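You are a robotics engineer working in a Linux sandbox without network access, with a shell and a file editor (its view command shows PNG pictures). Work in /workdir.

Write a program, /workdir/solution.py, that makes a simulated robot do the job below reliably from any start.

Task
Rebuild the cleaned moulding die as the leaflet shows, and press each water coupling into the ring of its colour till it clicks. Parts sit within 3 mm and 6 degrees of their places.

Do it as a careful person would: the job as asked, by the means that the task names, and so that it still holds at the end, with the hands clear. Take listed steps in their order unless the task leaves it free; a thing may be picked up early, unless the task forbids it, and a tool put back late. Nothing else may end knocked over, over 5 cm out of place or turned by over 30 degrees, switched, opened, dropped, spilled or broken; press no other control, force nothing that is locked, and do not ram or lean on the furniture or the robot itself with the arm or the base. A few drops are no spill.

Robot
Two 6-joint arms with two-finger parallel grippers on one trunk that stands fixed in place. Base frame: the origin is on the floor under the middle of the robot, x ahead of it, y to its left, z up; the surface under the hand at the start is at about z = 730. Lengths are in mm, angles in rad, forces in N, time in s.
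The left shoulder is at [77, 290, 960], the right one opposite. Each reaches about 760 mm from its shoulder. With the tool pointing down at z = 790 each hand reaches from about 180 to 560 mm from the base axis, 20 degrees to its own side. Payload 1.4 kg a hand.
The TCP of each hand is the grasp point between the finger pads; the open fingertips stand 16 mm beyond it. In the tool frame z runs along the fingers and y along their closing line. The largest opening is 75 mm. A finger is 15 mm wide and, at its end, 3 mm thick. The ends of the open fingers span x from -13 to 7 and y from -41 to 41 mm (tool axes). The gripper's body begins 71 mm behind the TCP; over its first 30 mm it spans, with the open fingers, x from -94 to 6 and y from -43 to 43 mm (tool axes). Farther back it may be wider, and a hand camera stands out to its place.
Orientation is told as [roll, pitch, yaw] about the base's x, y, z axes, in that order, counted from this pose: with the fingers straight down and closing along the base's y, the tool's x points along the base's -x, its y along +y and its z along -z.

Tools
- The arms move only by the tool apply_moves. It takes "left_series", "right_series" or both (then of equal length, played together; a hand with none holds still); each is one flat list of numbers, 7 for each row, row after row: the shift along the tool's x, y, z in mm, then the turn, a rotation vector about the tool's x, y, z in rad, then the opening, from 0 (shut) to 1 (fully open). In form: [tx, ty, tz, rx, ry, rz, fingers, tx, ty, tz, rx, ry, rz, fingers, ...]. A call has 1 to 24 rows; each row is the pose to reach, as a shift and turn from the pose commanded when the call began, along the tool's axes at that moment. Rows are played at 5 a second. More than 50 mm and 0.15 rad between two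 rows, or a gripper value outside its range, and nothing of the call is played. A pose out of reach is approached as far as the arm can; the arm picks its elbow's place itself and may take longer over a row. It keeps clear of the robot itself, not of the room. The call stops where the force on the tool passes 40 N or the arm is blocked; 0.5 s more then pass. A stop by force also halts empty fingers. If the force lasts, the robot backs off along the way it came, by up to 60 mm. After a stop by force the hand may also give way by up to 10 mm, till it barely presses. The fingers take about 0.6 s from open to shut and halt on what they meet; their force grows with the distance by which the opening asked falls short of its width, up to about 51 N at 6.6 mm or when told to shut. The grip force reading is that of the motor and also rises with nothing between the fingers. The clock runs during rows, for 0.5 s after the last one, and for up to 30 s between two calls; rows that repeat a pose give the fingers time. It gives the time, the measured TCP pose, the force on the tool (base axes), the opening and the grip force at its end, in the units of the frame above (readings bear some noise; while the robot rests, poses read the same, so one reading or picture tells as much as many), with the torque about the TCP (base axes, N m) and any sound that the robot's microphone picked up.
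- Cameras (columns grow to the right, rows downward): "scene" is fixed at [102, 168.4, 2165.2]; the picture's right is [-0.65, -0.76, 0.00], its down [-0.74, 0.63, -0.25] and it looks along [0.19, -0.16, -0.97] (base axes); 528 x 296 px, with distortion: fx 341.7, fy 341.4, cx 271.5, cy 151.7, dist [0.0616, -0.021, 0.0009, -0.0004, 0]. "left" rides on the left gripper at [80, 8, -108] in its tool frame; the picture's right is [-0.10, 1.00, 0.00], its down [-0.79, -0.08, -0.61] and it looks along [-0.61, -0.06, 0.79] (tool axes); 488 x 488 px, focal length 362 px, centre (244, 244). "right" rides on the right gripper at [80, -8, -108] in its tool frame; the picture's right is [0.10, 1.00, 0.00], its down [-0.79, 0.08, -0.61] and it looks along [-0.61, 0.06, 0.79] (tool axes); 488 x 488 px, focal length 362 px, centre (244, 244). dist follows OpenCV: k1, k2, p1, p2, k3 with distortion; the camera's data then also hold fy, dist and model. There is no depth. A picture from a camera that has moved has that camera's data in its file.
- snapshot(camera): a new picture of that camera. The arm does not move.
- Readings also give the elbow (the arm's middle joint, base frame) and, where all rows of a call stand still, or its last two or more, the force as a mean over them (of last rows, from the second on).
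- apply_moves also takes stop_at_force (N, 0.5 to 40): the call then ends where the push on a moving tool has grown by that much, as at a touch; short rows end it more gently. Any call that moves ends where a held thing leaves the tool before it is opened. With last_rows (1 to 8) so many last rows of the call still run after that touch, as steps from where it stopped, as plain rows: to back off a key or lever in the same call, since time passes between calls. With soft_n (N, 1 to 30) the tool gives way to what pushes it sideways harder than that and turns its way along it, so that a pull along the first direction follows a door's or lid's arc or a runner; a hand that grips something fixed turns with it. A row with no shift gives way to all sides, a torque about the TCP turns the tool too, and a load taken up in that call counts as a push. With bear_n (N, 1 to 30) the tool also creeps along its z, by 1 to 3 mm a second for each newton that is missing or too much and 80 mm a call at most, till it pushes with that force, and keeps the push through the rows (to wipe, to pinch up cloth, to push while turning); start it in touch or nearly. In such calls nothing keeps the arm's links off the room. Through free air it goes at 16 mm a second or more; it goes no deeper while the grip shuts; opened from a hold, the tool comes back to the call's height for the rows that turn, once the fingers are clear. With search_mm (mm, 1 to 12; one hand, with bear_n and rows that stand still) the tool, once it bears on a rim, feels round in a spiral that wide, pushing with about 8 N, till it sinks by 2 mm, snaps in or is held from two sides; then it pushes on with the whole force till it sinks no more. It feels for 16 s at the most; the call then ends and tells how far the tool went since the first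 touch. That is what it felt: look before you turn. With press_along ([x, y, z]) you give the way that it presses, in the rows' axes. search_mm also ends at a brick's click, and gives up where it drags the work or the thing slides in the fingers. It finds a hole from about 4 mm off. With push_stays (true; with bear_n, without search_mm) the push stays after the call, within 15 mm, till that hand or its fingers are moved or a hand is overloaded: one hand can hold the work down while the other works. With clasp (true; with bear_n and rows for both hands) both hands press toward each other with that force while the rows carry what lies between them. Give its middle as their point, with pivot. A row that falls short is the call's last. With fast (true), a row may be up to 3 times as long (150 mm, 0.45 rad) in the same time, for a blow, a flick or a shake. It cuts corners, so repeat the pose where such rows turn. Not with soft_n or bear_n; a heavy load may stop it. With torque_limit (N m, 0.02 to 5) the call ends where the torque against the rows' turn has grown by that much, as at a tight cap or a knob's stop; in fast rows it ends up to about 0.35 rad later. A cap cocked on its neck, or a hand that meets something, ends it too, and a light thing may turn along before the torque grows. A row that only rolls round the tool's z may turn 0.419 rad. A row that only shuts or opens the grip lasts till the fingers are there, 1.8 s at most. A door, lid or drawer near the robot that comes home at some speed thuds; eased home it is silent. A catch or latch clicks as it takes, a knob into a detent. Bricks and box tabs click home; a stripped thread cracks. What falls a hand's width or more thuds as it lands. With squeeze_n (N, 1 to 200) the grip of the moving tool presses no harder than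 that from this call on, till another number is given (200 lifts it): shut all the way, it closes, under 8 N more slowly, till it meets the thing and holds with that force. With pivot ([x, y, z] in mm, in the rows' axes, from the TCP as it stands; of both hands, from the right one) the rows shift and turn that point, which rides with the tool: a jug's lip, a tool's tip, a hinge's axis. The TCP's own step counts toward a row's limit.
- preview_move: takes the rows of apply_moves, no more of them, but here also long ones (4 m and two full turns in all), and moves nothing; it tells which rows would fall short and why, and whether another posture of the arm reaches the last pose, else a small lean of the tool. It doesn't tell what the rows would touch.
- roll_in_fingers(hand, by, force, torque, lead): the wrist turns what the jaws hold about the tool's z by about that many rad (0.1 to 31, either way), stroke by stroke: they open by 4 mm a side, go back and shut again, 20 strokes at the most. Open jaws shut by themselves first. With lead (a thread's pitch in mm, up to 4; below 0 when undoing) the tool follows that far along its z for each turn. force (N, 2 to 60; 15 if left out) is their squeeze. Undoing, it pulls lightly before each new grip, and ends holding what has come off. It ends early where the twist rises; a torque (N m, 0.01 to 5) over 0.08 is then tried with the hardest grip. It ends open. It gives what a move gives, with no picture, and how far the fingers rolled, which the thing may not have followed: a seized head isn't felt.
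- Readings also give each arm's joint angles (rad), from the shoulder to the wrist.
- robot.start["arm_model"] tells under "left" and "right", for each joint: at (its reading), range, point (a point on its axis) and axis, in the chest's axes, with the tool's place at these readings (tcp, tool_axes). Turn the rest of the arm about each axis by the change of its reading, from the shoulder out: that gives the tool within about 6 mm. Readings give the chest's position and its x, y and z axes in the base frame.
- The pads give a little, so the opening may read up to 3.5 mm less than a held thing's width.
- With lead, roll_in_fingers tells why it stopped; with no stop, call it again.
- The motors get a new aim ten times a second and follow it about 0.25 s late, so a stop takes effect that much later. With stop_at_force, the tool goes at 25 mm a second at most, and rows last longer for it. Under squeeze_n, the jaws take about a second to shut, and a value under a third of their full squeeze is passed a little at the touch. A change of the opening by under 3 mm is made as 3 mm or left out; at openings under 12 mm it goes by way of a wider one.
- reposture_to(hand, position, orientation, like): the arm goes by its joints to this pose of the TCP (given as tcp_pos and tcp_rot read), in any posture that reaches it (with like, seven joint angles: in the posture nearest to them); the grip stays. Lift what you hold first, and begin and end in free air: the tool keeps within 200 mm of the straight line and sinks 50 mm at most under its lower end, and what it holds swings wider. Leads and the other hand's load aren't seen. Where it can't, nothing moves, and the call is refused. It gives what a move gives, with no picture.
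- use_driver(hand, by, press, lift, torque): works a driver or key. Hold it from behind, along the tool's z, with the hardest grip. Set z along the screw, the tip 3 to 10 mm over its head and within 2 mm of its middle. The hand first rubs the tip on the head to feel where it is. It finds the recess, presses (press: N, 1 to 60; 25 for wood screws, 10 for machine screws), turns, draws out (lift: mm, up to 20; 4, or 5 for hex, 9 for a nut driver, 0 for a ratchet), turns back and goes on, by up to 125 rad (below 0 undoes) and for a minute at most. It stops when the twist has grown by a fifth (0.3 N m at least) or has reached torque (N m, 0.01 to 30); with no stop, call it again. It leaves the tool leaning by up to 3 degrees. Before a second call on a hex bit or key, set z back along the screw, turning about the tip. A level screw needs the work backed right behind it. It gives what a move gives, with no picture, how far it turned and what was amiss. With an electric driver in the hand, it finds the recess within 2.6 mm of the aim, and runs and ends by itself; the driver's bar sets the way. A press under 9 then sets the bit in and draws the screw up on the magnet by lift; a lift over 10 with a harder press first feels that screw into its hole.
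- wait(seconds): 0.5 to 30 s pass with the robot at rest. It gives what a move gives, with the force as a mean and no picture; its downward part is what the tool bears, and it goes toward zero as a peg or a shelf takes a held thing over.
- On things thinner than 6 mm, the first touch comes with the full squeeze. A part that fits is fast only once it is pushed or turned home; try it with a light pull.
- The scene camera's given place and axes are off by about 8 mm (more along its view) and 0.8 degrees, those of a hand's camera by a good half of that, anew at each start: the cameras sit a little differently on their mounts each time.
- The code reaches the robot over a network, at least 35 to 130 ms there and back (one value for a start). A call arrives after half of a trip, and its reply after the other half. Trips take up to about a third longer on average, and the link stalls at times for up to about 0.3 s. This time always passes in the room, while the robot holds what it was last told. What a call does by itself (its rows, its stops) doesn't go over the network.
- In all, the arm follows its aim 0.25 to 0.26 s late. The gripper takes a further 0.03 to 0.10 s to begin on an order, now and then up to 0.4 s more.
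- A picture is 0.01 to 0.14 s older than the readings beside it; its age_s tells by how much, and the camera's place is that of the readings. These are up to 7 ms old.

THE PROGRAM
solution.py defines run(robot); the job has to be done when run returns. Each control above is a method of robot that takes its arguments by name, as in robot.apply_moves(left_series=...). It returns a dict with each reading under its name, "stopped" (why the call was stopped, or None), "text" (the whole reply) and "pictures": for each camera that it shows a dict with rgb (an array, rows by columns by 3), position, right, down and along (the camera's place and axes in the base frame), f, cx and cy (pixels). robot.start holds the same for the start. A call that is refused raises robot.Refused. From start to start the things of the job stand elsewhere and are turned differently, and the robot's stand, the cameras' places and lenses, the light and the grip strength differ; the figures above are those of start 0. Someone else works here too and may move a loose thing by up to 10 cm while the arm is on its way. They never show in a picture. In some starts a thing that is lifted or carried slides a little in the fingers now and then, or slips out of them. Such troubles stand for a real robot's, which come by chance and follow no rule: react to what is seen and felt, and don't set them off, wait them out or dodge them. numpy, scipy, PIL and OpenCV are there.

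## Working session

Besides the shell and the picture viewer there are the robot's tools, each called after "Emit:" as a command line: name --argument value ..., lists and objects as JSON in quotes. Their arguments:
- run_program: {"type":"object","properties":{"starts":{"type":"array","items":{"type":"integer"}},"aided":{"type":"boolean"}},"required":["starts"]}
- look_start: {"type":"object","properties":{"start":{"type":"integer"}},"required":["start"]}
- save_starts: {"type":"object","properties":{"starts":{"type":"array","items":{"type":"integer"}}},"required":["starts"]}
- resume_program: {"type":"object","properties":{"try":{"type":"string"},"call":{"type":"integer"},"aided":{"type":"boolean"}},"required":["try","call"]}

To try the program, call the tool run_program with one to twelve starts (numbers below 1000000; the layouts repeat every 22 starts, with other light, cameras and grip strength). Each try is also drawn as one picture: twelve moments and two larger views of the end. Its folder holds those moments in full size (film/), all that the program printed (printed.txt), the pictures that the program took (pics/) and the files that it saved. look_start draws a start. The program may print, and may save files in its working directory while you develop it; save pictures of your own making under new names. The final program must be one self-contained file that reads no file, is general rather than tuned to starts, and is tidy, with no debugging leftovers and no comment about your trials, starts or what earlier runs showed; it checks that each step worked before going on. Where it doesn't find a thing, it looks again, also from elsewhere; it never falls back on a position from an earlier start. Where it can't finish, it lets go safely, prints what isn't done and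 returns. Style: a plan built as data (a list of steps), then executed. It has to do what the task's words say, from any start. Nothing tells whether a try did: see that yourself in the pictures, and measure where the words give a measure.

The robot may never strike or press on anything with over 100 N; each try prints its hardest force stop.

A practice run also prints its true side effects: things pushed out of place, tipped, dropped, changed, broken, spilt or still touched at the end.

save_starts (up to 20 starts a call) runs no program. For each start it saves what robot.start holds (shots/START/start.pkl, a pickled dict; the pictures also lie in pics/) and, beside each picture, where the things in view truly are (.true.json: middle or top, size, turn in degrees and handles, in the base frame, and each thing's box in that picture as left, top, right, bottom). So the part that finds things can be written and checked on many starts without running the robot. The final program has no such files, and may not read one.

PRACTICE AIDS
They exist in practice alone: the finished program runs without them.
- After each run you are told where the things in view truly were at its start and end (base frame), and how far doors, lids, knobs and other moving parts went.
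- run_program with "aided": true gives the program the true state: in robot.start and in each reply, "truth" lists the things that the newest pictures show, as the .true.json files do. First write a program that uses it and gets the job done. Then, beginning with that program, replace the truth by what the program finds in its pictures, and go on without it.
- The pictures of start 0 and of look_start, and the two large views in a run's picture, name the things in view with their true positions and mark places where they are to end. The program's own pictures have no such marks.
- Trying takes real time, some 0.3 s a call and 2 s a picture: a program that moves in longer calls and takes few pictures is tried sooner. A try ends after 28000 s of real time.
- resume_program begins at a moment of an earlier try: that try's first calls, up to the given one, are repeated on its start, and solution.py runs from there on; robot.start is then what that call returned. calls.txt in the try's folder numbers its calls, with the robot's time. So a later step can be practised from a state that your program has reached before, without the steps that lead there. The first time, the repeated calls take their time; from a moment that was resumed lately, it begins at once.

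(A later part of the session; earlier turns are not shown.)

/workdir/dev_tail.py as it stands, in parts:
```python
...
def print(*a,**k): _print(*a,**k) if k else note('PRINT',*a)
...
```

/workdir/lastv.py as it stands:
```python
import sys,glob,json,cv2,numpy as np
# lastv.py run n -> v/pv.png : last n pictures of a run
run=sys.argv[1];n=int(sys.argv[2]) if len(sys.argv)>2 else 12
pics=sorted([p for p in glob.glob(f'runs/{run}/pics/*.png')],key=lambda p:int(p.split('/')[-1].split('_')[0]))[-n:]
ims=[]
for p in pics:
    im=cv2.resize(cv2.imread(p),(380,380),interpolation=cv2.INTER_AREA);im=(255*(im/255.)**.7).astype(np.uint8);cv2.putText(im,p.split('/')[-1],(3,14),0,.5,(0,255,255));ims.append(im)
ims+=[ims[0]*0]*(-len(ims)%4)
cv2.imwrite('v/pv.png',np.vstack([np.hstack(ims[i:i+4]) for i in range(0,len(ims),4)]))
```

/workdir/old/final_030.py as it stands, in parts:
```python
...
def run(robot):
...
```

View /workdir/v/pv.png

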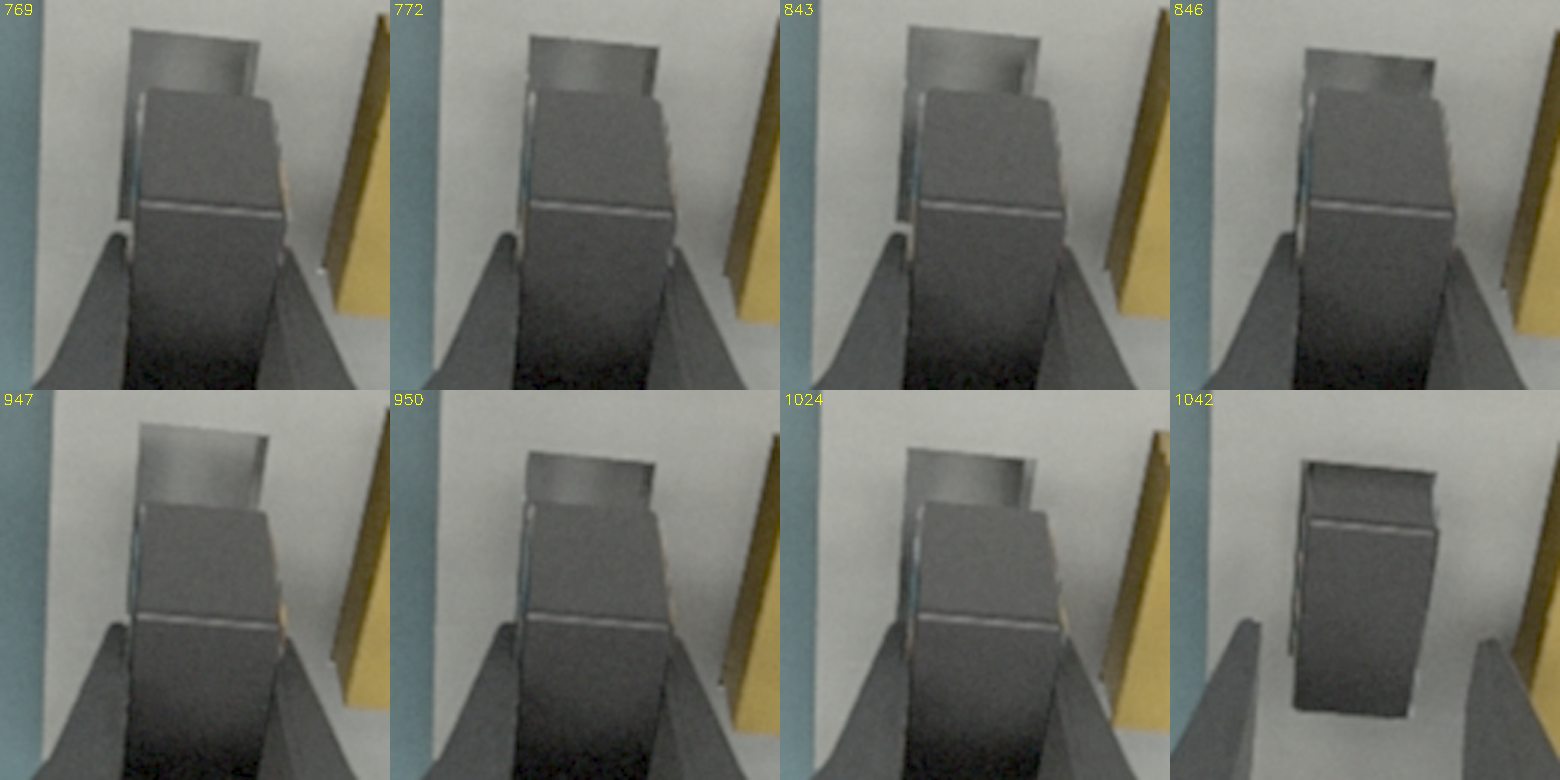

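Emit:
run_program --starts '[66,67,68,69,70,71,72,73]'

```text
start 66: the program ran to its end; ended at 2503 s after 1658 calls; force stops 0; side effects: none; picture: runs/031_start66/film.png
truly, at the start (base frame, mm): copper insert middle [328.0, 180.0, 753.0], turned -90.0 degrees; short core pin middle [446.0, 126.0, 754.0], turned 155.0 degrees; steel insert middle [387.0, 381.0, 753.0], turned 103.0 degrees; tall core pin middle [523.0, 176.0, 761.0], turned -25.0 degrees; brass insert middle [541.0, 267.0, 753.0], turned 38.0 degrees; thick guide pillar middle [507.0, -189.0, 774.0], turned -173.0 degrees; guide pillar middle [546.0, -145.0, 774.0], turned -105.0 degrees; guide pillar middle [576.0, -227.0, 766.0], turned -102.0 degrees; guide pillar middle [550.0, -429.0, 774.0], turned 8.0 degrees; lock block middle [323.0, -320.0, 753.0], turned -90.0 degrees; lock block middle [323.0, -380.0, 753.0], turned -90.0 degrees; sprue bush middle [323.0, -245.0, 754.0], turned -90.0 degrees; blue water coupling middle [576.0, -279.0, 739.0], turned -47.0 degrees; red water coupling middle [532.0, -276.0, 747.0], turned 126.0 degrees; red water coupling middle [453.0, -435.0, 746.0], turned -35.0 degrees; blue water coupling middle [463.0, -251.0, 746.0], turned -7.0 degrees
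truly, at the end (base frame, mm): copper insert middle [427.0, 30.0, 772.0], turned -90.0 degrees; tall core pin middle [439.0, -90.0, 795.0], turned 63.0 degrees; steel insert middle [427.0, -30.0, 772.0], turned 90.0 degrees; short core pin middle [416.0, -90.0, 788.0], turned 119.0 degrees; tall core pin middle [439.0, -30.0, 795.0], turned 27.0 degrees; brass insert middle [427.0, -90.0, 772.0], turned -90.0 degrees; thick guide pillar middle [372.0, 77.0, 789.0], turned -136.0 degrees; guide pillar middle [484.0, -139.0, 789.0], turned -113.0 degrees; guide pillar middle [372.0, -138.0, 789.0], turned -124.0 degrees; guide pillar middle [483.0, 78.0, 789.0], turned 60.0 degrees; lock block middle [427.0, -139.0, 774.0], turned -90.0 degrees; lock block middle [427.0, 78.0, 774.0], turned 90.0 degrees; sprue bush middle [374.0, -31.0, 770.0], turned -30.0 degrees; red water coupling middle [486.0, -50.0, 780.0], turned 59.0 degrees; blue water coupling middle [486.0, -90.0, 780.0], turned -174.0 degrees; lens case middle [391.0, -597.0, 745.0], turned -90.0 degrees
right arm: out of reach
the red water coupling does not go in
the guide pillar does not go in
done: every part was seen in its place, and every coupling has clicked

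start 67: the program ran to its end; ended at 2175 s after 1480 calls; force stops 0; side effects: none; picture: runs/031_start67/film.png
truly, at the start (base frame, mm): copper insert middle [539.0, 229.0, 753.0], turned 35.0 degrees; short core pin middle [262.0, 357.0, 754.0], turned 80.0 degrees; tall core pin middle [411.0, 361.0, 761.0], turned -29.0 degrees; steel insert middle [475.0, 376.0, 753.0], turned -156.0 degrees; short core pin middle [341.0, 388.0, 754.0], turned 11.0 degrees; tall core pin middle [452.0, 180.0, 761.0], turned -5.0 degrees; brass insert middle [328.0, 260.0, 753.0], turned -90.0 degrees; tall core pin middle [256.0, 398.0, 753.0], turned -88.0 degrees; thick guide pillar middle [488.0, -340.0, 775.0], turned -90.0 degrees; guide pillar middle [533.0, -55.0, 774.0], turned -96.0 degrees; guide pillar middle [567.0, -182.0, 766.0], turned -12.0 degrees; guide pillar middle [448.0, -383.0, 774.0], turned -118.0 degrees; lock block middle [536.0, -338.0, 753.0], turned 8.0 degrees; lock block middle [458.0, -441.0, 753.0], turned -53.0 degrees; sprue bush middle [567.0, -287.0, 745.0], turned 115.0 degrees; blue water coupling middle [551.0, -108.0, 746.0], turned -60.0 degrees
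truly, at the end (base frame, mm): copper insert middle [428.0, 30.0, 772.0], turned 90.0 degrees; steel insert middle [428.0, -30.0, 772.0], turned 89.0 degrees; short core pin middle [415.0, -89.0, 788.0], turned -78.0 degrees; tall core pin middle [440.0, -89.0, 795.0], turned -12.0 degrees; brass insert middle [428.0, -89.0, 772.0], turned -90.0 degrees; thick guide pillar middle [372.0, 78.0, 789.0], turned -22.0 degrees; guide pillar middle [373.0, -138.0, 789.0], turned -58.0 degrees; guide pillar middle [484.0, -138.0, 789.0], turned 11.0 degrees; guide pillar middle [484.0, 78.0, 789.0], turned -133.0 degrees; lock block middle [428.0, -137.0, 774.0], turned 90.0 degrees; lock block middle [428.0, 79.0, 774.0], turned 90.0 degrees; sprue bush middle [374.0, -30.0, 770.0], turned -163.0 degrees; blue water coupling middle [486.0, -90.0, 780.0], turned 154.0 degrees; red water coupling middle [486.0, -50.0, 780.0], turned -13.0 degrees; red water coupling middle [486.0, -10.0, 780.0], turned -44.0 degrees; blue water coupling middle [486.0, 30.0, 780.0], turned -129.0 degrees
done: every part was seen in its place, and every coupling has clicked

start 68: the program ran to its end; ended at 2243 s after 1468 calls; force stops 0; side effects: none; picture: runs/031_start68/film.png
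truly, at the start (base frame, mm): copper insert middle [278.0, 230.0, 753.0], turned -90.0 degrees; short core pin middle [307.0, 423.0, 754.0], turned -50.0 degrees; tall core pin middle [499.0, 309.0, 761.0], turned -154.0 degrees; steel insert middle [482.0, 415.0, 753.0], turned 45.0 degrees; short core pin middle [235.0, 408.0, 754.0], turned -12.0 degrees; tall core pin middle [397.0, 433.0, 761.0], turned -12.0 degrees; brass insert middle [493.0, 227.0, 753.0], turned -164.0 degrees; short core pin middle [391.0, 201.0, 754.0], turned 152.0 degrees; tall core pin middle [362.0, 468.0, 736.0], turned 0.0 degrees; thick guide pillar middle [407.0, -248.0, 774.0], turned 53.0 degrees; guide pillar middle [503.0, -285.0, 774.0], turned -70.0 degrees; guide pillar middle [475.0, -157.0, 774.0], turned 0.0 degrees; guide pillar middle [473.0, -384.0, 774.0], turned 162.0 degrees; lock block middle [273.0, -270.0, 753.0], turned -90.0 degrees; lock block middle [507.0, -346.0, 753.0], turned -90.0 degrees; sprue bush middle [273.0, -195.0, 754.0], turned -90.0 degrees
truly, at the end (base frame, mm): copper insert middle [378.0, 80.0, 772.0], turned 90.0 degrees; short core pin middle [366.0, -39.0, 788.0], turned -148.0 degrees; tall core pin middle [390.0, 20.0, 795.0], turned 138.0 degrees; steel insert middle [378.0, 20.0, 772.0], turned -90.0 degrees; short core pin middle [366.0, 80.0, 788.0], turned -12.0 degrees; tall core pin middle [390.0, -40.0, 795.0], turned -95.0 degrees; brass insert middle [378.0, -40.0, 772.0], turned 90.0 degrees; tall core pin middle [390.0, 80.0, 795.0], turned -97.0 degrees; thick guide pillar middle [322.0, 128.0, 789.0], turned 129.0 degrees; guide pillar middle [322.0, -88.0, 789.0], turned -70.0 degrees; guide pillar middle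 [434.0, 128.0, 789.0], turned 14.0 degrees; guide pillar middle [434.0, -88.0, 789.0], turned -161.0 degrees; lock block middle [378.0, 128.0, 774.0], turned -90.0 degrees; lock block middle [378.0, -88.0, 774.0], turned -90.0 degrees; sprue bush middle [324.0, 20.0, 770.0], turned -15.0 degrees; blue water coupling middle [436.0, 80.0, 780.0], turned -148.0 degrees
left arm: stopped in row 9 (left hand): the held thing left the tool
done: every part was seen in its place, and every coupling has clicked

start 69: the program ran to its end; ended at 2666 s after 1700 calls; force stops 0; side effects: none; picture: runs/031_start69/film.png
truly, at the start (base frame, mm): copper insert middle [328.0, 130.0, 753.0], turned -90.0 degrees; short core pin middle [448.0, 289.0, 754.0], turned -55.0 degrees; tall core pin middle [424.0, 123.0, 761.0], turned 131.0 degrees; steel insert middle [328.0, 290.0, 753.0], turned -90.0 degrees; short core pin middle [395.0, 348.0, 746.0], turned 157.0 degrees; tall core pin middle [585.0, 215.0, 736.0], turned -96.0 degrees; brass insert middle [448.0, 336.0, 753.0], turned 8.0 degrees; short core pin middle [482.0, 105.0, 754.0], turned 148.0 degrees; thick guide pillar middle [537.0, -225.0, 774.0], turned 109.0 degrees; guide pillar middle [449.0, -347.0, 774.0], turned -62.0 degrees; guide pillar middle [605.0, -88.0, 740.0], turned -88.0 degrees; guide pillar middle [531.0, -443.0, 774.0], turned -128.0 degrees; lock block middle [441.0, -408.0, 753.0], turned 10.0 degrees; lock block middle [457.0, -509.0, 750.0], turned -148.0 degrees; sprue bush middle [465.0, -301.0, 756.0], turned 13.0 degrees; blue water coupling middle [573.0, -286.0, 738.0], turned 131.0 degrees
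truly, at the end (base frame, mm): copper insert middle [428.0, -20.0, 772.0], turned -90.0 degrees; tall core pin middle [440.0, -139.0, 795.0], turned 71.0 degrees; steel insert middle [428.0, -80.0, 772.0], turned -90.0 degrees; short core pin middle [416.0, -140.0, 788.0], turned 74.0 degrees; brass insert middle [428.0, -140.0, 772.0], turned -90.0 degrees; thick guide pillar middle [372.0, 28.0, 789.0], turned 154.0 degrees; guide pillar middle [484.0, 28.0, 789.0], turned 5.0 degrees; guide pillar middle [372.0, -188.0, 789.0], turned -102.0 degrees; guide pillar middle [484.0, -188.0, 789.0], turned -82.0 degrees; lock block middle [428.0, 28.0, 774.0], turned 90.0 degrees; lock block middle [428.0, -188.0, 774.0], turned -90.0 degrees; sprue bush middle [374.0, -80.0, 770.0], turned 123.0 degrees; red water coupling middle [486.0, -100.0, 780.0], turned 105.0 degrees; lens case middle [391.0, -647.0, 745.0], turned -90.0 degrees
the steel insert does not go in
something is in the way at the guide pillar
done: every part was seen in its place, and every coupling has clicked

start 70: the program ran to its end; ended at 2493 s after 1636 calls; force stops 0; side effects: none; picture: runs/031_start70/film.png
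truly, at the start (base frame, mm): copper insert middle [378.0, 280.0, 753.0], turned -90.0 degrees; short core pin middle [558.0, 248.0, 754.0], turned -77.0 degrees; steel insert middle [617.0, 327.0, 751.0], turned 68.0 degrees; short core pin middle [631.0, 446.0, 736.0], turned -90.0 degrees; brass insert middle [525.0, 496.0, 752.0], turned 8.0 degrees; tall core pin middle [280.0, 209.0, 753.0], turned -10.0 degrees; thick guide pillar middle [505.0, -233.0, 774.0], turned -23.0 degrees; guide pillar middle [665.0, -164.0, 766.0], turned -10.0 degrees; guide pillar middle [482.0, -96.0, 774.0], turned 66.0 degrees; guide pillar middle [546.0, -336.0, 774.0], turned -141.0 degrees; lock block middle [373.0, -220.0, 753.0], turned -90.0 degrees; lock block middle [373.0, -280.0, 753.0], turned -90.0 degrees; sprue bush middle [589.0, -92.0, 753.0], turned -86.0 degrees; red water coupling middle [539.0, -98.0, 747.0], turned -154.0 degrees; red water coupling middle [502.0, -337.0, 746.0], turned -66.0 degrees; blue water coupling middle [589.0, -263.0, 746.0], turned 51.0 degrees
truly, at the end (base frame, mm): copper insert middle [478.0, 130.0, 772.0], turned -91.0 degrees; tall core pin middle [490.0, 130.0, 795.0], turned 13.0 degrees; steel insert middle [478.0, 70.0, 772.0], turned -90.0 degrees; short core pin middle [465.0, 130.0, 788.0], turned -152.0 degrees; brass insert middle [478.0, 10.0, 772.0], turned -90.0 degrees; thick guide pillar middle [422.0, 178.0, 789.0], turned 75.0 degrees; guide pillar middle [422.0, -38.0, 789.0], turned 57.0 degrees; guide pillar middle [534.0, 178.0, 789.0], turned -46.0 degrees; guide pillar middle [534.0, -38.0, 789.0], turned -117.0 degrees; lock block middle [478.0, 178.0, 774.0], turned 90.0 degrees; lock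 block middle [478.0, -38.0, 774.0], turned -90.0 degrees; sprue bush middle [424.0, 70.0, 770.0], turned -42.0 degrees; blue water coupling middle [536.0, 130.0, 780.0], turned -147.0 degrees; red water coupling middle [536.0, 50.0, 780.0], turned -170.0 degrees; red water coupling middle [536.0, 90.0, 780.0], turned 116.0 degrees; blue water coupling middle [536.0, 10.0, 780.0], turned -55.0 degrees
right arm: stopped in row 14 (right hand): the held thing left the tool
right arm: stopped in row 3 (right hand): the held thing left the tool
done: every part was seen in its place, and every coupling has clicked

start 71: the program ran to its end; ended at 2883 s after 1844 calls; force stops 0; side effects: none; picture: runs/031_start71/film.png
truly, at the start (base frame, mm): copper insert middle [486.0, 162.0, 753.0], turned 1.0 degrees; short core pin middle [205.0, 360.0, 754.0], turned 32.0 degrees; tall core pin middle [480.0, 217.0, 761.0], turned -15.0 degrees; steel insert middle [278.0, 340.0, 753.0], turned -90.0 degrees; tall core pin middle [442.0, 344.0, 761.0], turned 93.0 degrees; brass insert middle [415.0, 161.0, 753.0], turned -168.0 degrees; short core pin middle [513.0, 392.0, 746.0], turned -127.0 degrees; tall core pin middle [505.0, 95.0, 761.0], turned -92.0 degrees; thick guide pillar middle [556.0, -250.0, 766.0], turned 44.0 degrees; guide pillar middle [532.0, -149.0, 766.0], turned -175.0 degrees; guide pillar middle [486.0, -156.0, 774.0], turned 12.0 degrees; guide pillar middle [382.0, -460.0, 766.0], turned -95.0 degrees; lock block middle [483.0, -263.0, 753.0], turned -158.0 degrees; lock block middle [402.0, -398.0, 753.0], turned -21.0 degrees; sprue bush middle [273.0, -245.0, 754.0], turned -90.0 degrees; blue water coupling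 middle [387.0, -296.0, 747.0], turned -16.0 degrees
truly, at the end (base frame, mm): copper insert middle [378.0, 30.0, 772.0], turned -90.0 degrees; short core pin middle [366.0, 30.0, 788.0], turned 123.0 degrees; tall core pin middle [390.0, -89.0, 795.0], turned -16.0 degrees; steel insert middle [378.0, -30.0, 772.0], turned 90.0 degrees; short core pin middle [365.0, -90.0, 788.0], turned 141.0 degrees; tall core pin middle [389.0, -30.0, 795.0], turned 41.0 degrees; brass insert middle [378.0, -89.0, 772.0], turned 90.0 degrees; tall core pin middle [390.0, 30.0, 795.0], turned 5.0 degrees; thick guide pillar middle [322.0, 78.0, 789.0], turned 96.0 degrees; guide pillar middle [322.0, -138.0, 789.0], turned -70.0 degrees; guide pillar middle [434.0, -138.0, 789.0], turned 4.0 degrees; guide pillar middle [434.0, 78.0, 789.0], turned 3.0 degrees; lock block middle [378.0, 78.0, 774.0], turned -90.0 degrees; lock block middle [378.0, -138.0, 774.0], turned 90.0 degrees; sprue bush middle [324.0, -30.0, 770.0], turned -22.0 degrees; blue water coupling middle [436.0, 30.0, 780.0], turned -100.0 degrees
left arm: stopped in row 9 (left hand): the held thing left the tool
right arm: stopped in row 5 (right hand): the held thing left the tool
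done: every part was seen in its place, and every coupling has clicked

start 72: the program ran to its end; ended at 2875 s after 1982 calls; force stops 0; side effects: none; picture: runs/031_start72/film.png
truly, at the start (base frame, mm): copper insert middle [278.0, 230.0, 753.0], turned -90.0 degrees; short core pin middle [489.0, 338.0, 754.0], turned -142.0 degrees; tall core pin middle [433.0, 215.0, 761.0], turned -72.0 degrees; steel insert middle [200.0, 438.0, 753.0], turned 11.0 degrees; tall core pin middle [516.0, 209.0, 753.0], turned -179.0 degrees; brass insert middle [477.0, 402.0, 753.0], turned -152.0 degrees; short core pin middle [478.0, 199.0, 754.0], turned 162.0 degrees; tall core pin middle [536.0, 127.0, 736.0], turned 90.0 degrees; thick guide pillar middle [387.0, -284.0, 774.0], turned -85.0 degrees; guide pillar middle [489.0, -27.0, 774.0], turned 63.0 degrees; guide pillar middle [500.0, -160.0, 774.0], turned 72.0 degrees; guide pillar middle [504.0, -453.0, 740.0], turned 4.0 degrees; lock block middle [500.0, -297.0, 753.0], turned 125.0 degrees; lock block middle [412.0, -364.0, 753.0], turned -98.0 degrees; sprue bush middle [383.0, -147.0, 753.0], turned 48.0 degrees; blue water coupling middle [383.0, -206.0, 746.0], turned -1.0 degrees
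truly, at the end (base frame, mm): thick guide pillar middle [322.0, 128.0, 789.0], turned 12.0 degrees; guide pillar middle [434.0, -88.0, 789.0], turned 87.0 degrees; guide pillar middle [322.0, -88.0, 789.0], turned -72.0 degrees; sprue bush middle [324.0, 20.0, 770.0], turned 93.0 degrees; lens case middle [341.0, -547.0, 745.0], turned -90.0 degrees; lens cloth middle [643.0, -562.0, 750.0], its own corners [[733.0, -532.0, 731.0], [649.0, -580.0, 730.0], [507.0, -574.0, 731.0], [632.0, -527.0, 761.0]], 16% lying open
the brass insert does not go in
the red water coupling does not go in
the blue water coupling does not go in
the blue water coupling does not go in
done: every part was seen in its place, and every coupling has clicked

start 73: the program ran to its end; ended at 2837 s after 1776 calls; force stops 0; side effects: none; picture: runs/031_start73/film.png
truly, at the start (base frame, mm): copper insert middle [487.0, 446.0, 752.0], turned -143.0 degrees; short core pin middle [361.0, 494.0, 736.0], turned -103.0 degrees; tall core pin middle [494.0, 193.0, 761.0], turned 122.0 degrees; steel insert middle [577.0, 321.0, 753.0], turned 117.0 degrees; short core pin middle [430.0, 436.0, 754.0], turned -26.0 degrees; tall core pin middle [594.0, 221.0, 761.0], turned -166.0 degrees; brass insert middle [613.0, 401.0, 752.0], turned -123.0 degrees; short core pin middle [537.0, 218.0, 754.0], turned 75.0 degrees; tall core pin middle [585.0, 160.0, 761.0], turned 118.0 degrees; thick guide pillar middle [578.0, -301.0, 774.0], turned 37.0 degrees; guide pillar middle [502.0, -138.0, 774.0], turned 42.0 degrees; guide pillar middle [583.0, -238.0, 774.0], turned 69.0 degrees; guide pillar middle [570.0, -364.0, 774.0], turned 44.0 degrees; lock block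 middle [373.0, -270.0, 753.0], turned -90.0 degrees; lock block middle [373.0, -330.0, 753.0], turned -90.0 degrees; sprue bush middle [591.0, -37.0, 753.0], turned -159.0 degrees
truly, at the end (base frame, mm): copper insert middle [478.0, 80.0, 772.0], turned 90.0 degrees; short core pin middle [465.0, 80.0, 788.0], turned -143.0 degrees; steel insert middle [478.0, 20.0, 772.0], turned 90.0 degrees; brass insert middle [478.0, -40.0, 772.0], turned -90.0 degrees; tall core pin middle [489.0, 80.0, 795.0], turned 111.0 degrees; thick guide pillar middle [422.0, 128.0, 789.0], turned 89.0 degrees; guide pillar middle [534.0, 128.0, 789.0], turned 130.0 degrees; guide pillar middle [422.0, -88.0, 789.0], turned 69.0 degrees; guide pillar middle [534.0, -88.0, 789.0], turned 73.0 degrees; lock block middle [478.0, 128.0, 774.0], turned -90.0 degrees; lock block middle [478.0, -88.0, 774.0], turned -90.0 degrees; sprue bush middle [424.0, 20.0, 770.0], turned 178.0 degrees; blue water coupling middle [536.0, 80.0, 780.0], turned 106.0 degrees; red water coupling middle [536.0, 0.0, 780.0], turned 148.0 degrees; red water coupling middle [536.0, 40.0, 780.0], turned 120.0 degrees; blue water coupling middle [536.0, -40.0, 780.0], turned 82.0 degrees
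done: every part was seen in its place, and every coupling has clicked
```

```bash
cd /workdir
cat > seats.py <<'EOF'
import sys,glob,json,cv2,numpy as np
# seats.py out run... : for every seat of the die, a crop from the last hand picture that shows it unhidden
import importlib.util
spec=importlib.util.spec_from_file_location('S','old/final_030.py');S=importlib.util.module_from_spec(spec);sys.modules['S']=S;spec.loader.exec_module(S)
print([n for n in dir(S) if n[0].isupper()])
import inspect
print(inspect.getsource(S.Lens));print(inspect.getsource(S.View)[:1500]);print(inspect.getsource(S.find_die));print(inspect.getsource(S.align_camera))
EOF
python3 seats.py | head -150; cat runs/031_start72/pics/$(ls runs/031_start72/pics | grep json | sort -n | tail -1)
```

```text
['Arm', 'BACKDROPS', 'BENCH_HEIGHT', 'BOARD', 'Bench', 'Box', 'CARRY', 'COLOURS', 'Calibration', 'Chain', 'Counter', 'DIE', 'DOWN', 'Dropped', 'EX', 'EY', 'EZ', 'FAR_CORNER', 'FINGER', 'FINGER_EDGE', 'FINGER_FRONT', 'FINGER_TIP', 'FIRST_AIM', 'FIRST_LOOKS', 'FLOOR', 'FRICTION', 'Grain', 'Grid', 'Grips', 'Heights', 'JOINTS', 'Job', 'LABEL', 'LEAFLET_TILT', 'Lens', 'Load', 'MAT', 'MAT_COLOUR', 'MOUTHS', 'Move', 'NEAR_CORNER', 'OPENING', 'OTHER', 'PALM', 'PILLAR_HOLES', 'PLAN', 'POCKETS', 'PRINTS', 'Place', 'RACKS', 'RINGS', 'ROUND_HOLES', 'ROWS_PER_CALL', 'Room', 'Rotation', 'SHAPES', 'SPRUE', 'STIFFNESS', 'SURE', 'Search', 'Step', 'Stopped', 'TABLE', 'TABLE_FRONT', 'TINTS', 'TIPS', 'TREMBLE', 'Thing', 'Trouble', 'Turned', 'UNSEEN', 'View', 'Votes', 'WRIST']
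class Lens:
    """A hand camera's optics, and which of its pixels the hand leaves free."""

    def __init__(self, picture):
        self.f, self.centre = picture["f"], np.array([picture["cx"], picture["cy"]], float)
        self.size, self.gain = np.shape(picture["rgb"])[:2], np.ones(3)

    def project(self, local):
        return self.centre + self.f * local[..., :2] / np.maximum(local[..., 2:], 1.0)

    def free(self, mount, gap, front_only=False):
        mask = np.zeros(self.size, np.uint8)
        mask[3:-3, 3:-3] = 1
        for patch in hand_cover(gap, front_only):
            pixels = np.clip(self.project(apply(inv(mount), patch)), -3000, 3000)
            cv2.fillConvexPoly(mask, cv2.convexHull(np.rint(pixels).astype(np.int32)), 0)
        return 255 * cv2.erode(mask, np.ones((3, 3) if front_only else (7, 7), np.uint8))

class View:
    """A hand camera's picture with the camera's frame in the world."""

    def __init__(self, rgb, lens, camera, free):
        self.rgb, self.lens, self.camera, self.free = rgb, lens, camera, free
        self.logarithm = (4000 * np.log(self.smooth() + 25)).astype(np.uint16)

    def smooth(self):
        return cv2.GaussianBlur(np.asarray(self.rgb, np.float32), (0, 0), 0.8)

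    def tones(self, pixels):
        return sample(self.logarithm, pixels) * np.float32(0.01)

    @property
    def eye(self):
        return self.camera[:3, 3]

    def project(self, points, camera=None):
        camera = self.camera if camera is None else camera
        return self.lens.project((points - camera[:3, 3]) @ camera[:3, :3])

    def rays(self, pixels):
        flat = (np.asarray(pixels, float) - self.lens.centre) / self.lens.f
        return unit(np.concatenate([flat, np.ones_like(flat[..., :1])], -1)) @ self.camera[:3, :3].T

    def ground(self, pixels, z):
        rays = self.rays(pixels)
        return self.eye + rays * ((z - self.eye[2]) / np.minimum(rays[..., 2], -1e-3))[..., None]

    def sees(self, points, blockers=()):
        seen = sample(self.free, self.project(points)) == 255
        for thing in blockers:
            seen[seen] = ~thing.hides(self.eye, points[seen])
        return seen

    def normals(self, points, tangents):
        pixels = self.project(points)
        along = unit(self.project(points + 0.1 * tangents) - pixels)
        return pixels, np.c
def find_die(view):
    """Corrects a camera frame whose height and tilt are roughly right; gives the covariance, or None."""
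    marks = RINGS + [("yellow", *LABEL)]
    wanted = np.array([complex(x, y) for _, x, y in marks])
    spots = colour_spots(view)
    places = np.array([complex(*view.ground(pixel, 0.0)[:2]) for _, pixel in spots])
    alike = [[i for i, spot in enumerate(spots) if spot[0] == mark[0]] for mark in marks]
    guesses = {}
    for a, b in ((0, 1), (1, 2), (2, 3), (0, 2), (1, 3)):
        for i, j in ((i, j) for i in alike[a] for j in alike[b] if i != j):
            ratio = (places[j] - places[i]) / (wanted[b] - wanted[a])
            if not 0.6 < abs(ratio) < 1.6:
                continue
            pairs = []
            for k, options in enumerate(alike):
                misses = np.abs(places[options] - places[i] - ratio * (wanted[k] - wanted[a]))
                if options and misses.min() < (45 if k == 4 else 11):
                    pairs.append((k, options[misses.argmin()]))
            if len(pairs) >= 3:
                guesses[tuple(pairs)] = np.angle(ratio), places[i] - ratio * wanted[a]
    first, best = view.camera, (0, None, view.camera)
    for pairs, (angle, origin) in sorted(guesses.items(), key=lambda g: -len(g[0]))[:6]:
        rough = inv(frame(turn(EZ * angle), [origin.real, origin.imag, 0])) @ first
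        points = np.array([[*marks[k][1:], 0.0] for k, _ in pairs])
        pixels = np.array([spots[i][1] for _, i in pairs])
        x = least_squares(lambda x: np.r_[(view.project(points, nudged(rough, x)) - pixels).ravel() / 2,
                                          x / [80, 80, 15, 0.1, 0.1, 0.3]],
                          np.zeros(6), loss="soft_l1", x_scale=[1, 1, 1, 0.004, 0.004, 0.004]).x
        view.camera = nudged(rough, x)
        count, share, covariance = align_camera(view, die_outline(), (14, 10, 7, 5, 3, 2, 2))
        if share > 0.5 and count > max(best[0], 150):
            best = count, covariance, view.camera
    view.camera = best[2]
    return best[1]

def align_camera(view, outline, reaches, spread=(15.0, 0.08), blockers=()):
    """Moves the view's camera till the outline lies on edges: (points matched, share, covariance)."""
    points, tangents = outline
    first = view.camera
    stiffness = np.diag(np.repeat(spread, 3) ** -2.0)
    for reach in reaches:
        seen = view.sees(points, blockers)
        if seen.sum() < 20:
            return 0, 0.0, None
        pixels, normals = view.normals(points[seen], tangents[seen])
        offsets, strength = view.edges(pixels, normals, reach, 1.5)
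        J = -view.slopes(points[seen], normals, view.eye)
        found = strength > 0
        x, information = robust_step(J[found], offsets[found], reach / 2.5, stiffness, difference(view.camera, first))
        view.camera = nudged(view.camera, x)
    matched = found & (np.abs(offsets - J @ x) < 0.6)
    return int(matched.sum()), float(matched.mean()), np.linalg.inv(information)

{"position": [240.8, -75.2, 959.3], "right": [0.1969, 0.9804, 0.0033], "down": [0.7755, -0.1578, 0.6113], "along": [0.5998, -0.1178, -0.7914], "f": 361.6, "cx": 244.0, "cy": 244.0, "age_s": 0.045}
```

```bash
cd /workdir; python3 lastv.py 031_start72 16
```

```text
(no output)
```

View /workdir/v/pv.png

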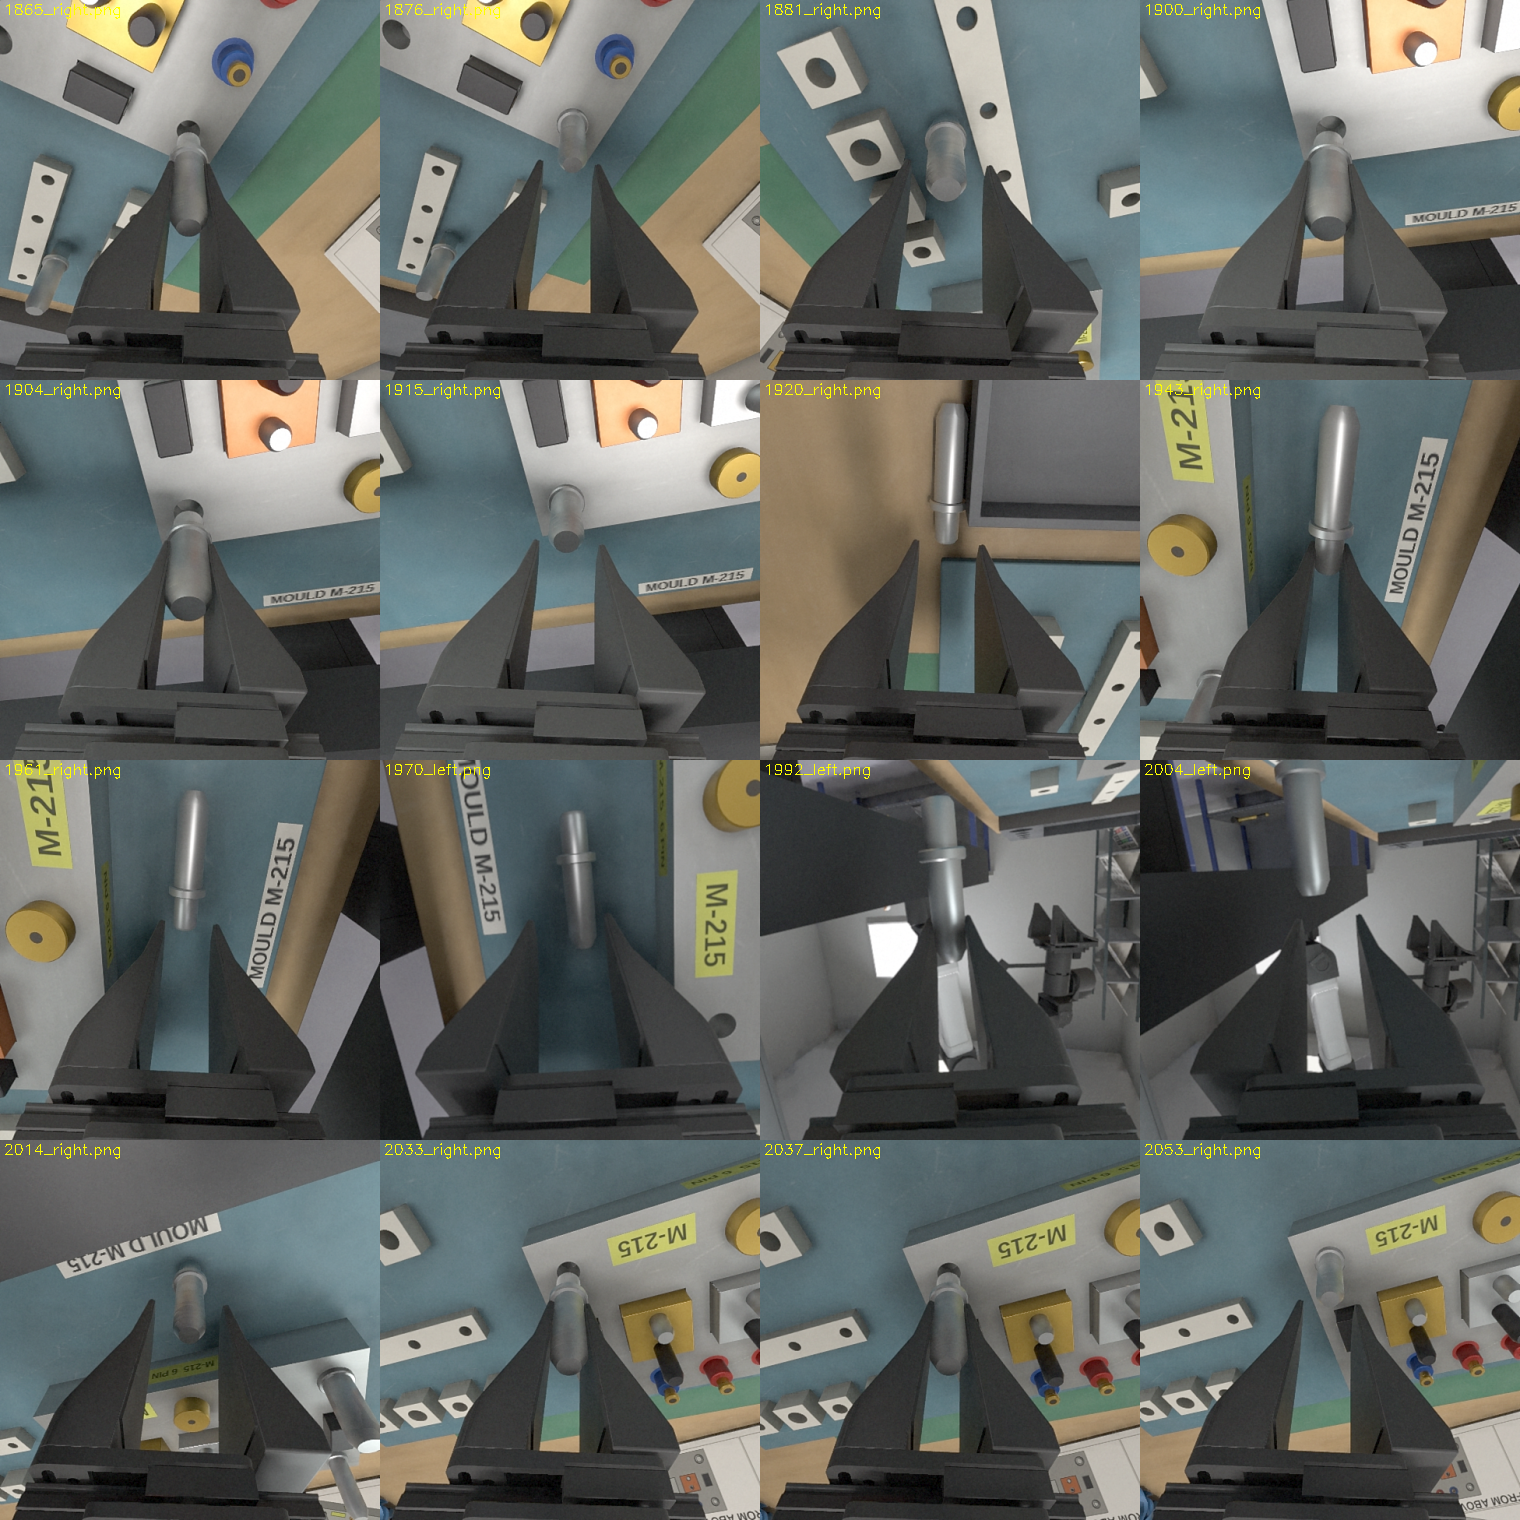

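```bash
cd /workdir; ls shots | head -3; python3 - <<'EOF'
import importlib.util,sys,inspect
spec=importlib.util.spec_from_file_location('S','old/final_030.py');S=importlib.util.module_from_spec(spec);sys.modules['S']=S;spec.loader.exec_module(S)
for o in (S.Chain,S.Calibration,S.picture_frame,S.fit_thing,S.best_views,S.landmarks): print(inspect.getsource(o))
EOF
ls runs/031_start72/pics | sort -n | head -8
```

```text
0
1
10
class Chain:
    """An arm as its motors read it, in the base frame."""

    def __init__(self, start, side):
        model = start["arm_model"][side]
        chest = frame(nearest_rotation(np.array(start["chest axes"], float).T), start["chest position"])
        self.at = np.array(model["at"])[JOINTS]
        self.low, self.high = np.array(model["range"])[JOINTS].T
        self.points = apply(chest, np.array(model["point"])[JOINTS])
        self.axes = unit(np.array(model["axis"])[JOINTS]) @ chest[:3, :3].T
        self.tool = chest @ frame(nearest_rotation(np.array(model["tool_axes"]).T), model["tcp"])
        tool, points, axes = self.links(np.array([0, 0, np.pi / 2, np.pi / 2, np.pi / 2, 0]))
        self.sign = -np.sign(axes[0, 2])
        self.shoulder = np.r_[points[0, :2], points[1, 2]]
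        self.offset, self.upper = points[1, 0] - points[0, 0], points[2, 2] - points[1, 2]
        forearm = points[3] - points[2]
        self.fore, self.crook = norm(forearm), np.arctan2(forearm[2], forearm[0])
        self.drop = points[3, 2] - points[4, 2]
        self.wrist = apply(inv(tool), points[3] - self.drop * EZ)

    def links(self, q):
        """The tool's frame, and a point and a direction for each joint's axis."""
        T, points, axes = frame(p=0 * q[..., :3]), [], []
        for i, (point, axis) in enumerate(zip(self.points, self.axes)):
            points.append(apply(T, point))
            axes.append(T[..., :3, :3] @ axis)
            R = T[..., :3, :3] @ about(axis, q[..., i] - self.at[i])
            T = frame(R, points[-1] - R @ point)
        return T @ self.tool, np.stack(points, -2), np.stack(axes, -2)

    def forward(self, q):
        return self.links(q)[0]

    def levers(self, q, point):
        """How a point of the tool moves for each radian of each joint."""
        T, points, axes = self.links(q)
        return cross(axes, apply(T, point)[..., None, :] - points)

    def give(self, q, point):
        """How far (rad) the joints give under a newton that hangs on a point of the tool."""
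        return self.levers(q, point)[..., 2] * 1e-3 / STIFFNESS

    def inverse(self, T):
        """Joint angles for a tool frame (elbow up); out of reach the elbow comes out stretched."""
        wrist = apply(T, self.wrist) - self.shoulder
        azimuth = np.arctan2(wrist[..., 1], wrist[..., 0])
        M = about(-EZ, azimuth) @ T[..., :3, :3] @ DOWN
        pitch, side = np.arctan2(M[..., 0, 2], M[..., 2, 2]), -np.arcsin(np.clip(M[..., 1, 2], -1, 1))
        out = norm(wrist[..., :2]) - self.offset + self.drop * np.sin(pitch)
        up = wrist[..., 2] + self.drop * np.cos(pitch)
        bend = (out ** 2 + up ** 2 - self.upper ** 2 - self.fore ** 2) / (2 * self.upper * self.fore)
        bend = np.arccos(np.clip(bend, -1, 1))
        lift = np.arctan2(out, up) - np.arctan2(self.fore * np.sin(bend), self.upper + self.fore * np.cos(bend))
        elbow = bend + self.crook
        return np.stack([-self.sign * azimuth, lift, elbow, pitch + np.pi - lift - elbow,
                         np.pi / 2 + self.sign * side, self.sign * np.arctan2(M[..., 1, 0], M[..., 1, 1])], -1)

    def margin(self, q):
        """How far (rad) a posture is from the nearest end of a joint or from a stretched elbow."""
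        ends = np.minimum(q - self.low, self.high - q).min(-1)
        return np.minimum(ends, (q[..., 2] - self.crook - 0.3) / 2)

    def weight_torques(self, q):
        """Rough gravity torques (N m); they bend the joints beyond what the motors read."""
        T, points, axes = self.links(q)
        weights = np.array([0, 1.5, 1.0, 0.5, 0.4, 0.7])[:, None] * 9.81e-3
        middles = np.concatenate([(points[..., :-1, :] + points[..., 1:, :]) / 2, apply(T, [[-35, 0, -100]])], -2)
        outer = np.triu(np.ones((6, 6)))
        return (cross(outer @ (weights * middles) - outer @ weights * points, -EZ) * axes).sum(-1)

class Calibration:
    """Where tool and camera truly are for given joint readings, learnt from pictures of the die.

    Unknowns: joint offsets, the place of the arm's foot, the camera's mount, sag and play.
    The readings are zeroed at a middle pose, so joint offsets do not shift the tool there.
    """

    SPREAD = np.r_[0.01, 0.015, 0.015, 0.1, 0.04, 0.05, 25, 25, 4, 0.012, 0.015, 0.03, [6.0] * 3, [0.007] * 3,
                   1e-4, 0.001, 0.002, 0.005, 0.007, 0.003, [0.0008] * 6]
    USUAL = 1e-3 * np.r_[np.zeros(18), 0, 0.5, 1.1, 7, 17, 0.2, -2.2, -0.7, -0.3, -0.4, -0.6, -0.4]

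    def __init__(self, chain, mount, base):
        self.chain, self.nominal, self.base = chain, mount, base
        middle = chain.inverse(frame(DOWN, [390, chain.shoulder[1], 790]))
        self.zeroing = chain.levers(middle, np.zeros(3)).T
        self.x = self.USUAL
        self.samples, self.mounts = [], []
        self.local = np.eye(4)      # what the latest picture adds to the model, for the moves that follow it

    def foot(self, x):
        middle = frame(p=self.chain.points[0])
        return self.base @ nudged(middle, x[6:12]) @ inv(middle)

    def mount(self, x=None):
        return nudged(self.nominal, (self.x if x is None else x)[12:18])

    def model(self, q, trend, torques, x):
        bent = q + x[:6] + x[18:24] * torques + x[24:30] * trend
        return self.foot(x) @ shifted(self.chain.forward(bent), -self.zeroing @ x[:6])

    def tool(self, q, trend=0.0):
        return self.local @ self.model(q, trend, self.chain.weight_torques(q), self.x)

    def joints(self, tool):
        """The readings at which the tool truly stands at this frame."""
        true = inv(self.local @ self.foot(self.x)) @ tool
        q = self.chain.inverse(shifted(true, self.zeroing @ self.x[:6])) - self.x[:6]
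        return q - self.x[18:24] * self.chain.weight_torques(q)

    def margin(self, tool):
        """The joints' room (rad) at this frame: both the true angles and the readings need it."""
        true = inv(self.foot(self.x)) @ tool
        read = self.chain.inverse(shifted(true, self.zeroing @ self.x[:6])) - self.x[:6]
        return np.minimum(self.chain.margin(self.chain.inverse(true)), self.chain.margin(read))

    def learn(self, q, trend, camera, covariance):
        """Adds a measured camera frame with the covariance of its nudge."""
        slack = np.eye(6)
        slack[:3, 3:] = -np.cross(np.eye(3), 150 * camera[:3, 2]).T
        noise = covariance + slack @ np.diag([0.35] * 3 + [0.0013] * 3) ** 2 @ slack.T
        self.samples.append((q, trend, camera, np.linalg.inv(np.linalg.cholesky(noise))))
        self.fit()

    def learn_mount(self, mount, covariance):
        """Adds a measured frame of the camera on the tool."""
        noise = covariance + np.diag([0.15] * 3 + [0.001] * 3) ** 2
        self.mounts.append((mount, np.linalg.inv(np.linalg.cholesky(noise))))
        self.fit()

    def fit(self):
        q, trend, cameras, whiten = (np.array(column) for column in zip(*self.samples))
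        torques = self.chain.weight_torques(q)

        def misfit(z):
            x = self.USUAL + z * self.SPREAD
            misses = whiten @ difference(self.model(q, trend, torques, x) @ self.mount(x), cameras)[..., None]
            rows = np.concatenate([misses.ravel()] + [w @ difference(self.mount(x), m) for m, w in self.mounts])
            return np.r_[rows / (1 + (rows / 4) ** 2) ** 0.25, z]

        z = least_squares(misfit, (self.x - self.USUAL) / self.SPREAD, max_nfev=15, ftol=1e-4).x
        self.x = self.USUAL + z * self.SPREAD

def picture_frame(picture):
    axes = np.c_[picture["right"], picture["down"], picture["along"]]
    return frame(nearest_rotation(axes), picture["position"])

def fit_thing(thing, views, blockers, reaches, spread):
    """Moves a thing till its outline lies on edges in the views: (points matched, share, covariance)."""
    first, stiffness = thing.pose, np.diag(np.asarray(spread, float) ** -2)
    hiding = [in_the_way(view, thing, blockers) for view in views]
    for reach in reaches:
        rows = []
        for view, others in zip(views, hiding):
            points, tangents = thing.outline(view.eye)
            seen = view.sees(points, others)
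            if seen.sum() > 5:
                pixels, normals = view.normals(points[seen], tangents[seen])
                tolerance = np.full(len(pixels), max(0.7, 0.45 * view.lens.f / norm(view.eye - thing.middle)))
                slopes = view.slopes(points[seen], normals, thing.middle)
                rows.append((slopes, *view.edges(pixels, normals, reach, 1.5), tolerance))
        if not rows:
            return 0, 0.0, None
        J, offsets, strength, tolerance = joined(rows)
        found, drift = strength > 0, difference(thing.pose, first)
        x, information = robust_step(J[found], offsets[found], reach / 2.5, stiffness, drift, 1.0)
        thing.pose = nudged(thing.pose, x)
    matched = found & (np.abs(offsets - J @ x) < tolerance)
    return int(matched.sum()), float(matched.mean()), np.linalg.inv(information)

def best_views(views, thing, blockers, count):
    """The views that show most of a thing, and most sharply."""
    points = apply(thing.pose, thing.shape.core[0][::5])
    worth = np.array([view.sees(points).mean() / norm(view.eye - thing.middle) for view in views])
    order = [i for i in np.argsort(-worth)[:2 * count] if worth[i] > 0]
    for i in order:
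        view = views[i]
        worth[i] = view.sees(points, in_the_way(view, thing, blockers)).mean() / norm(view.eye - thing.middle)
    return [views[i] for i in sorted(order, key=lambda i: -worth[i])[:count] if worth[i] > 0]

def landmarks(filled=()):
    return joined([die_outline(filled)] + [top_edges(thing) for thing in RACKS + [BOARD]])

000_left.json
000_left.png
000_right.json
000_right.png
000_scene.json
000_scene.png
007_left.json
007_left.png
```

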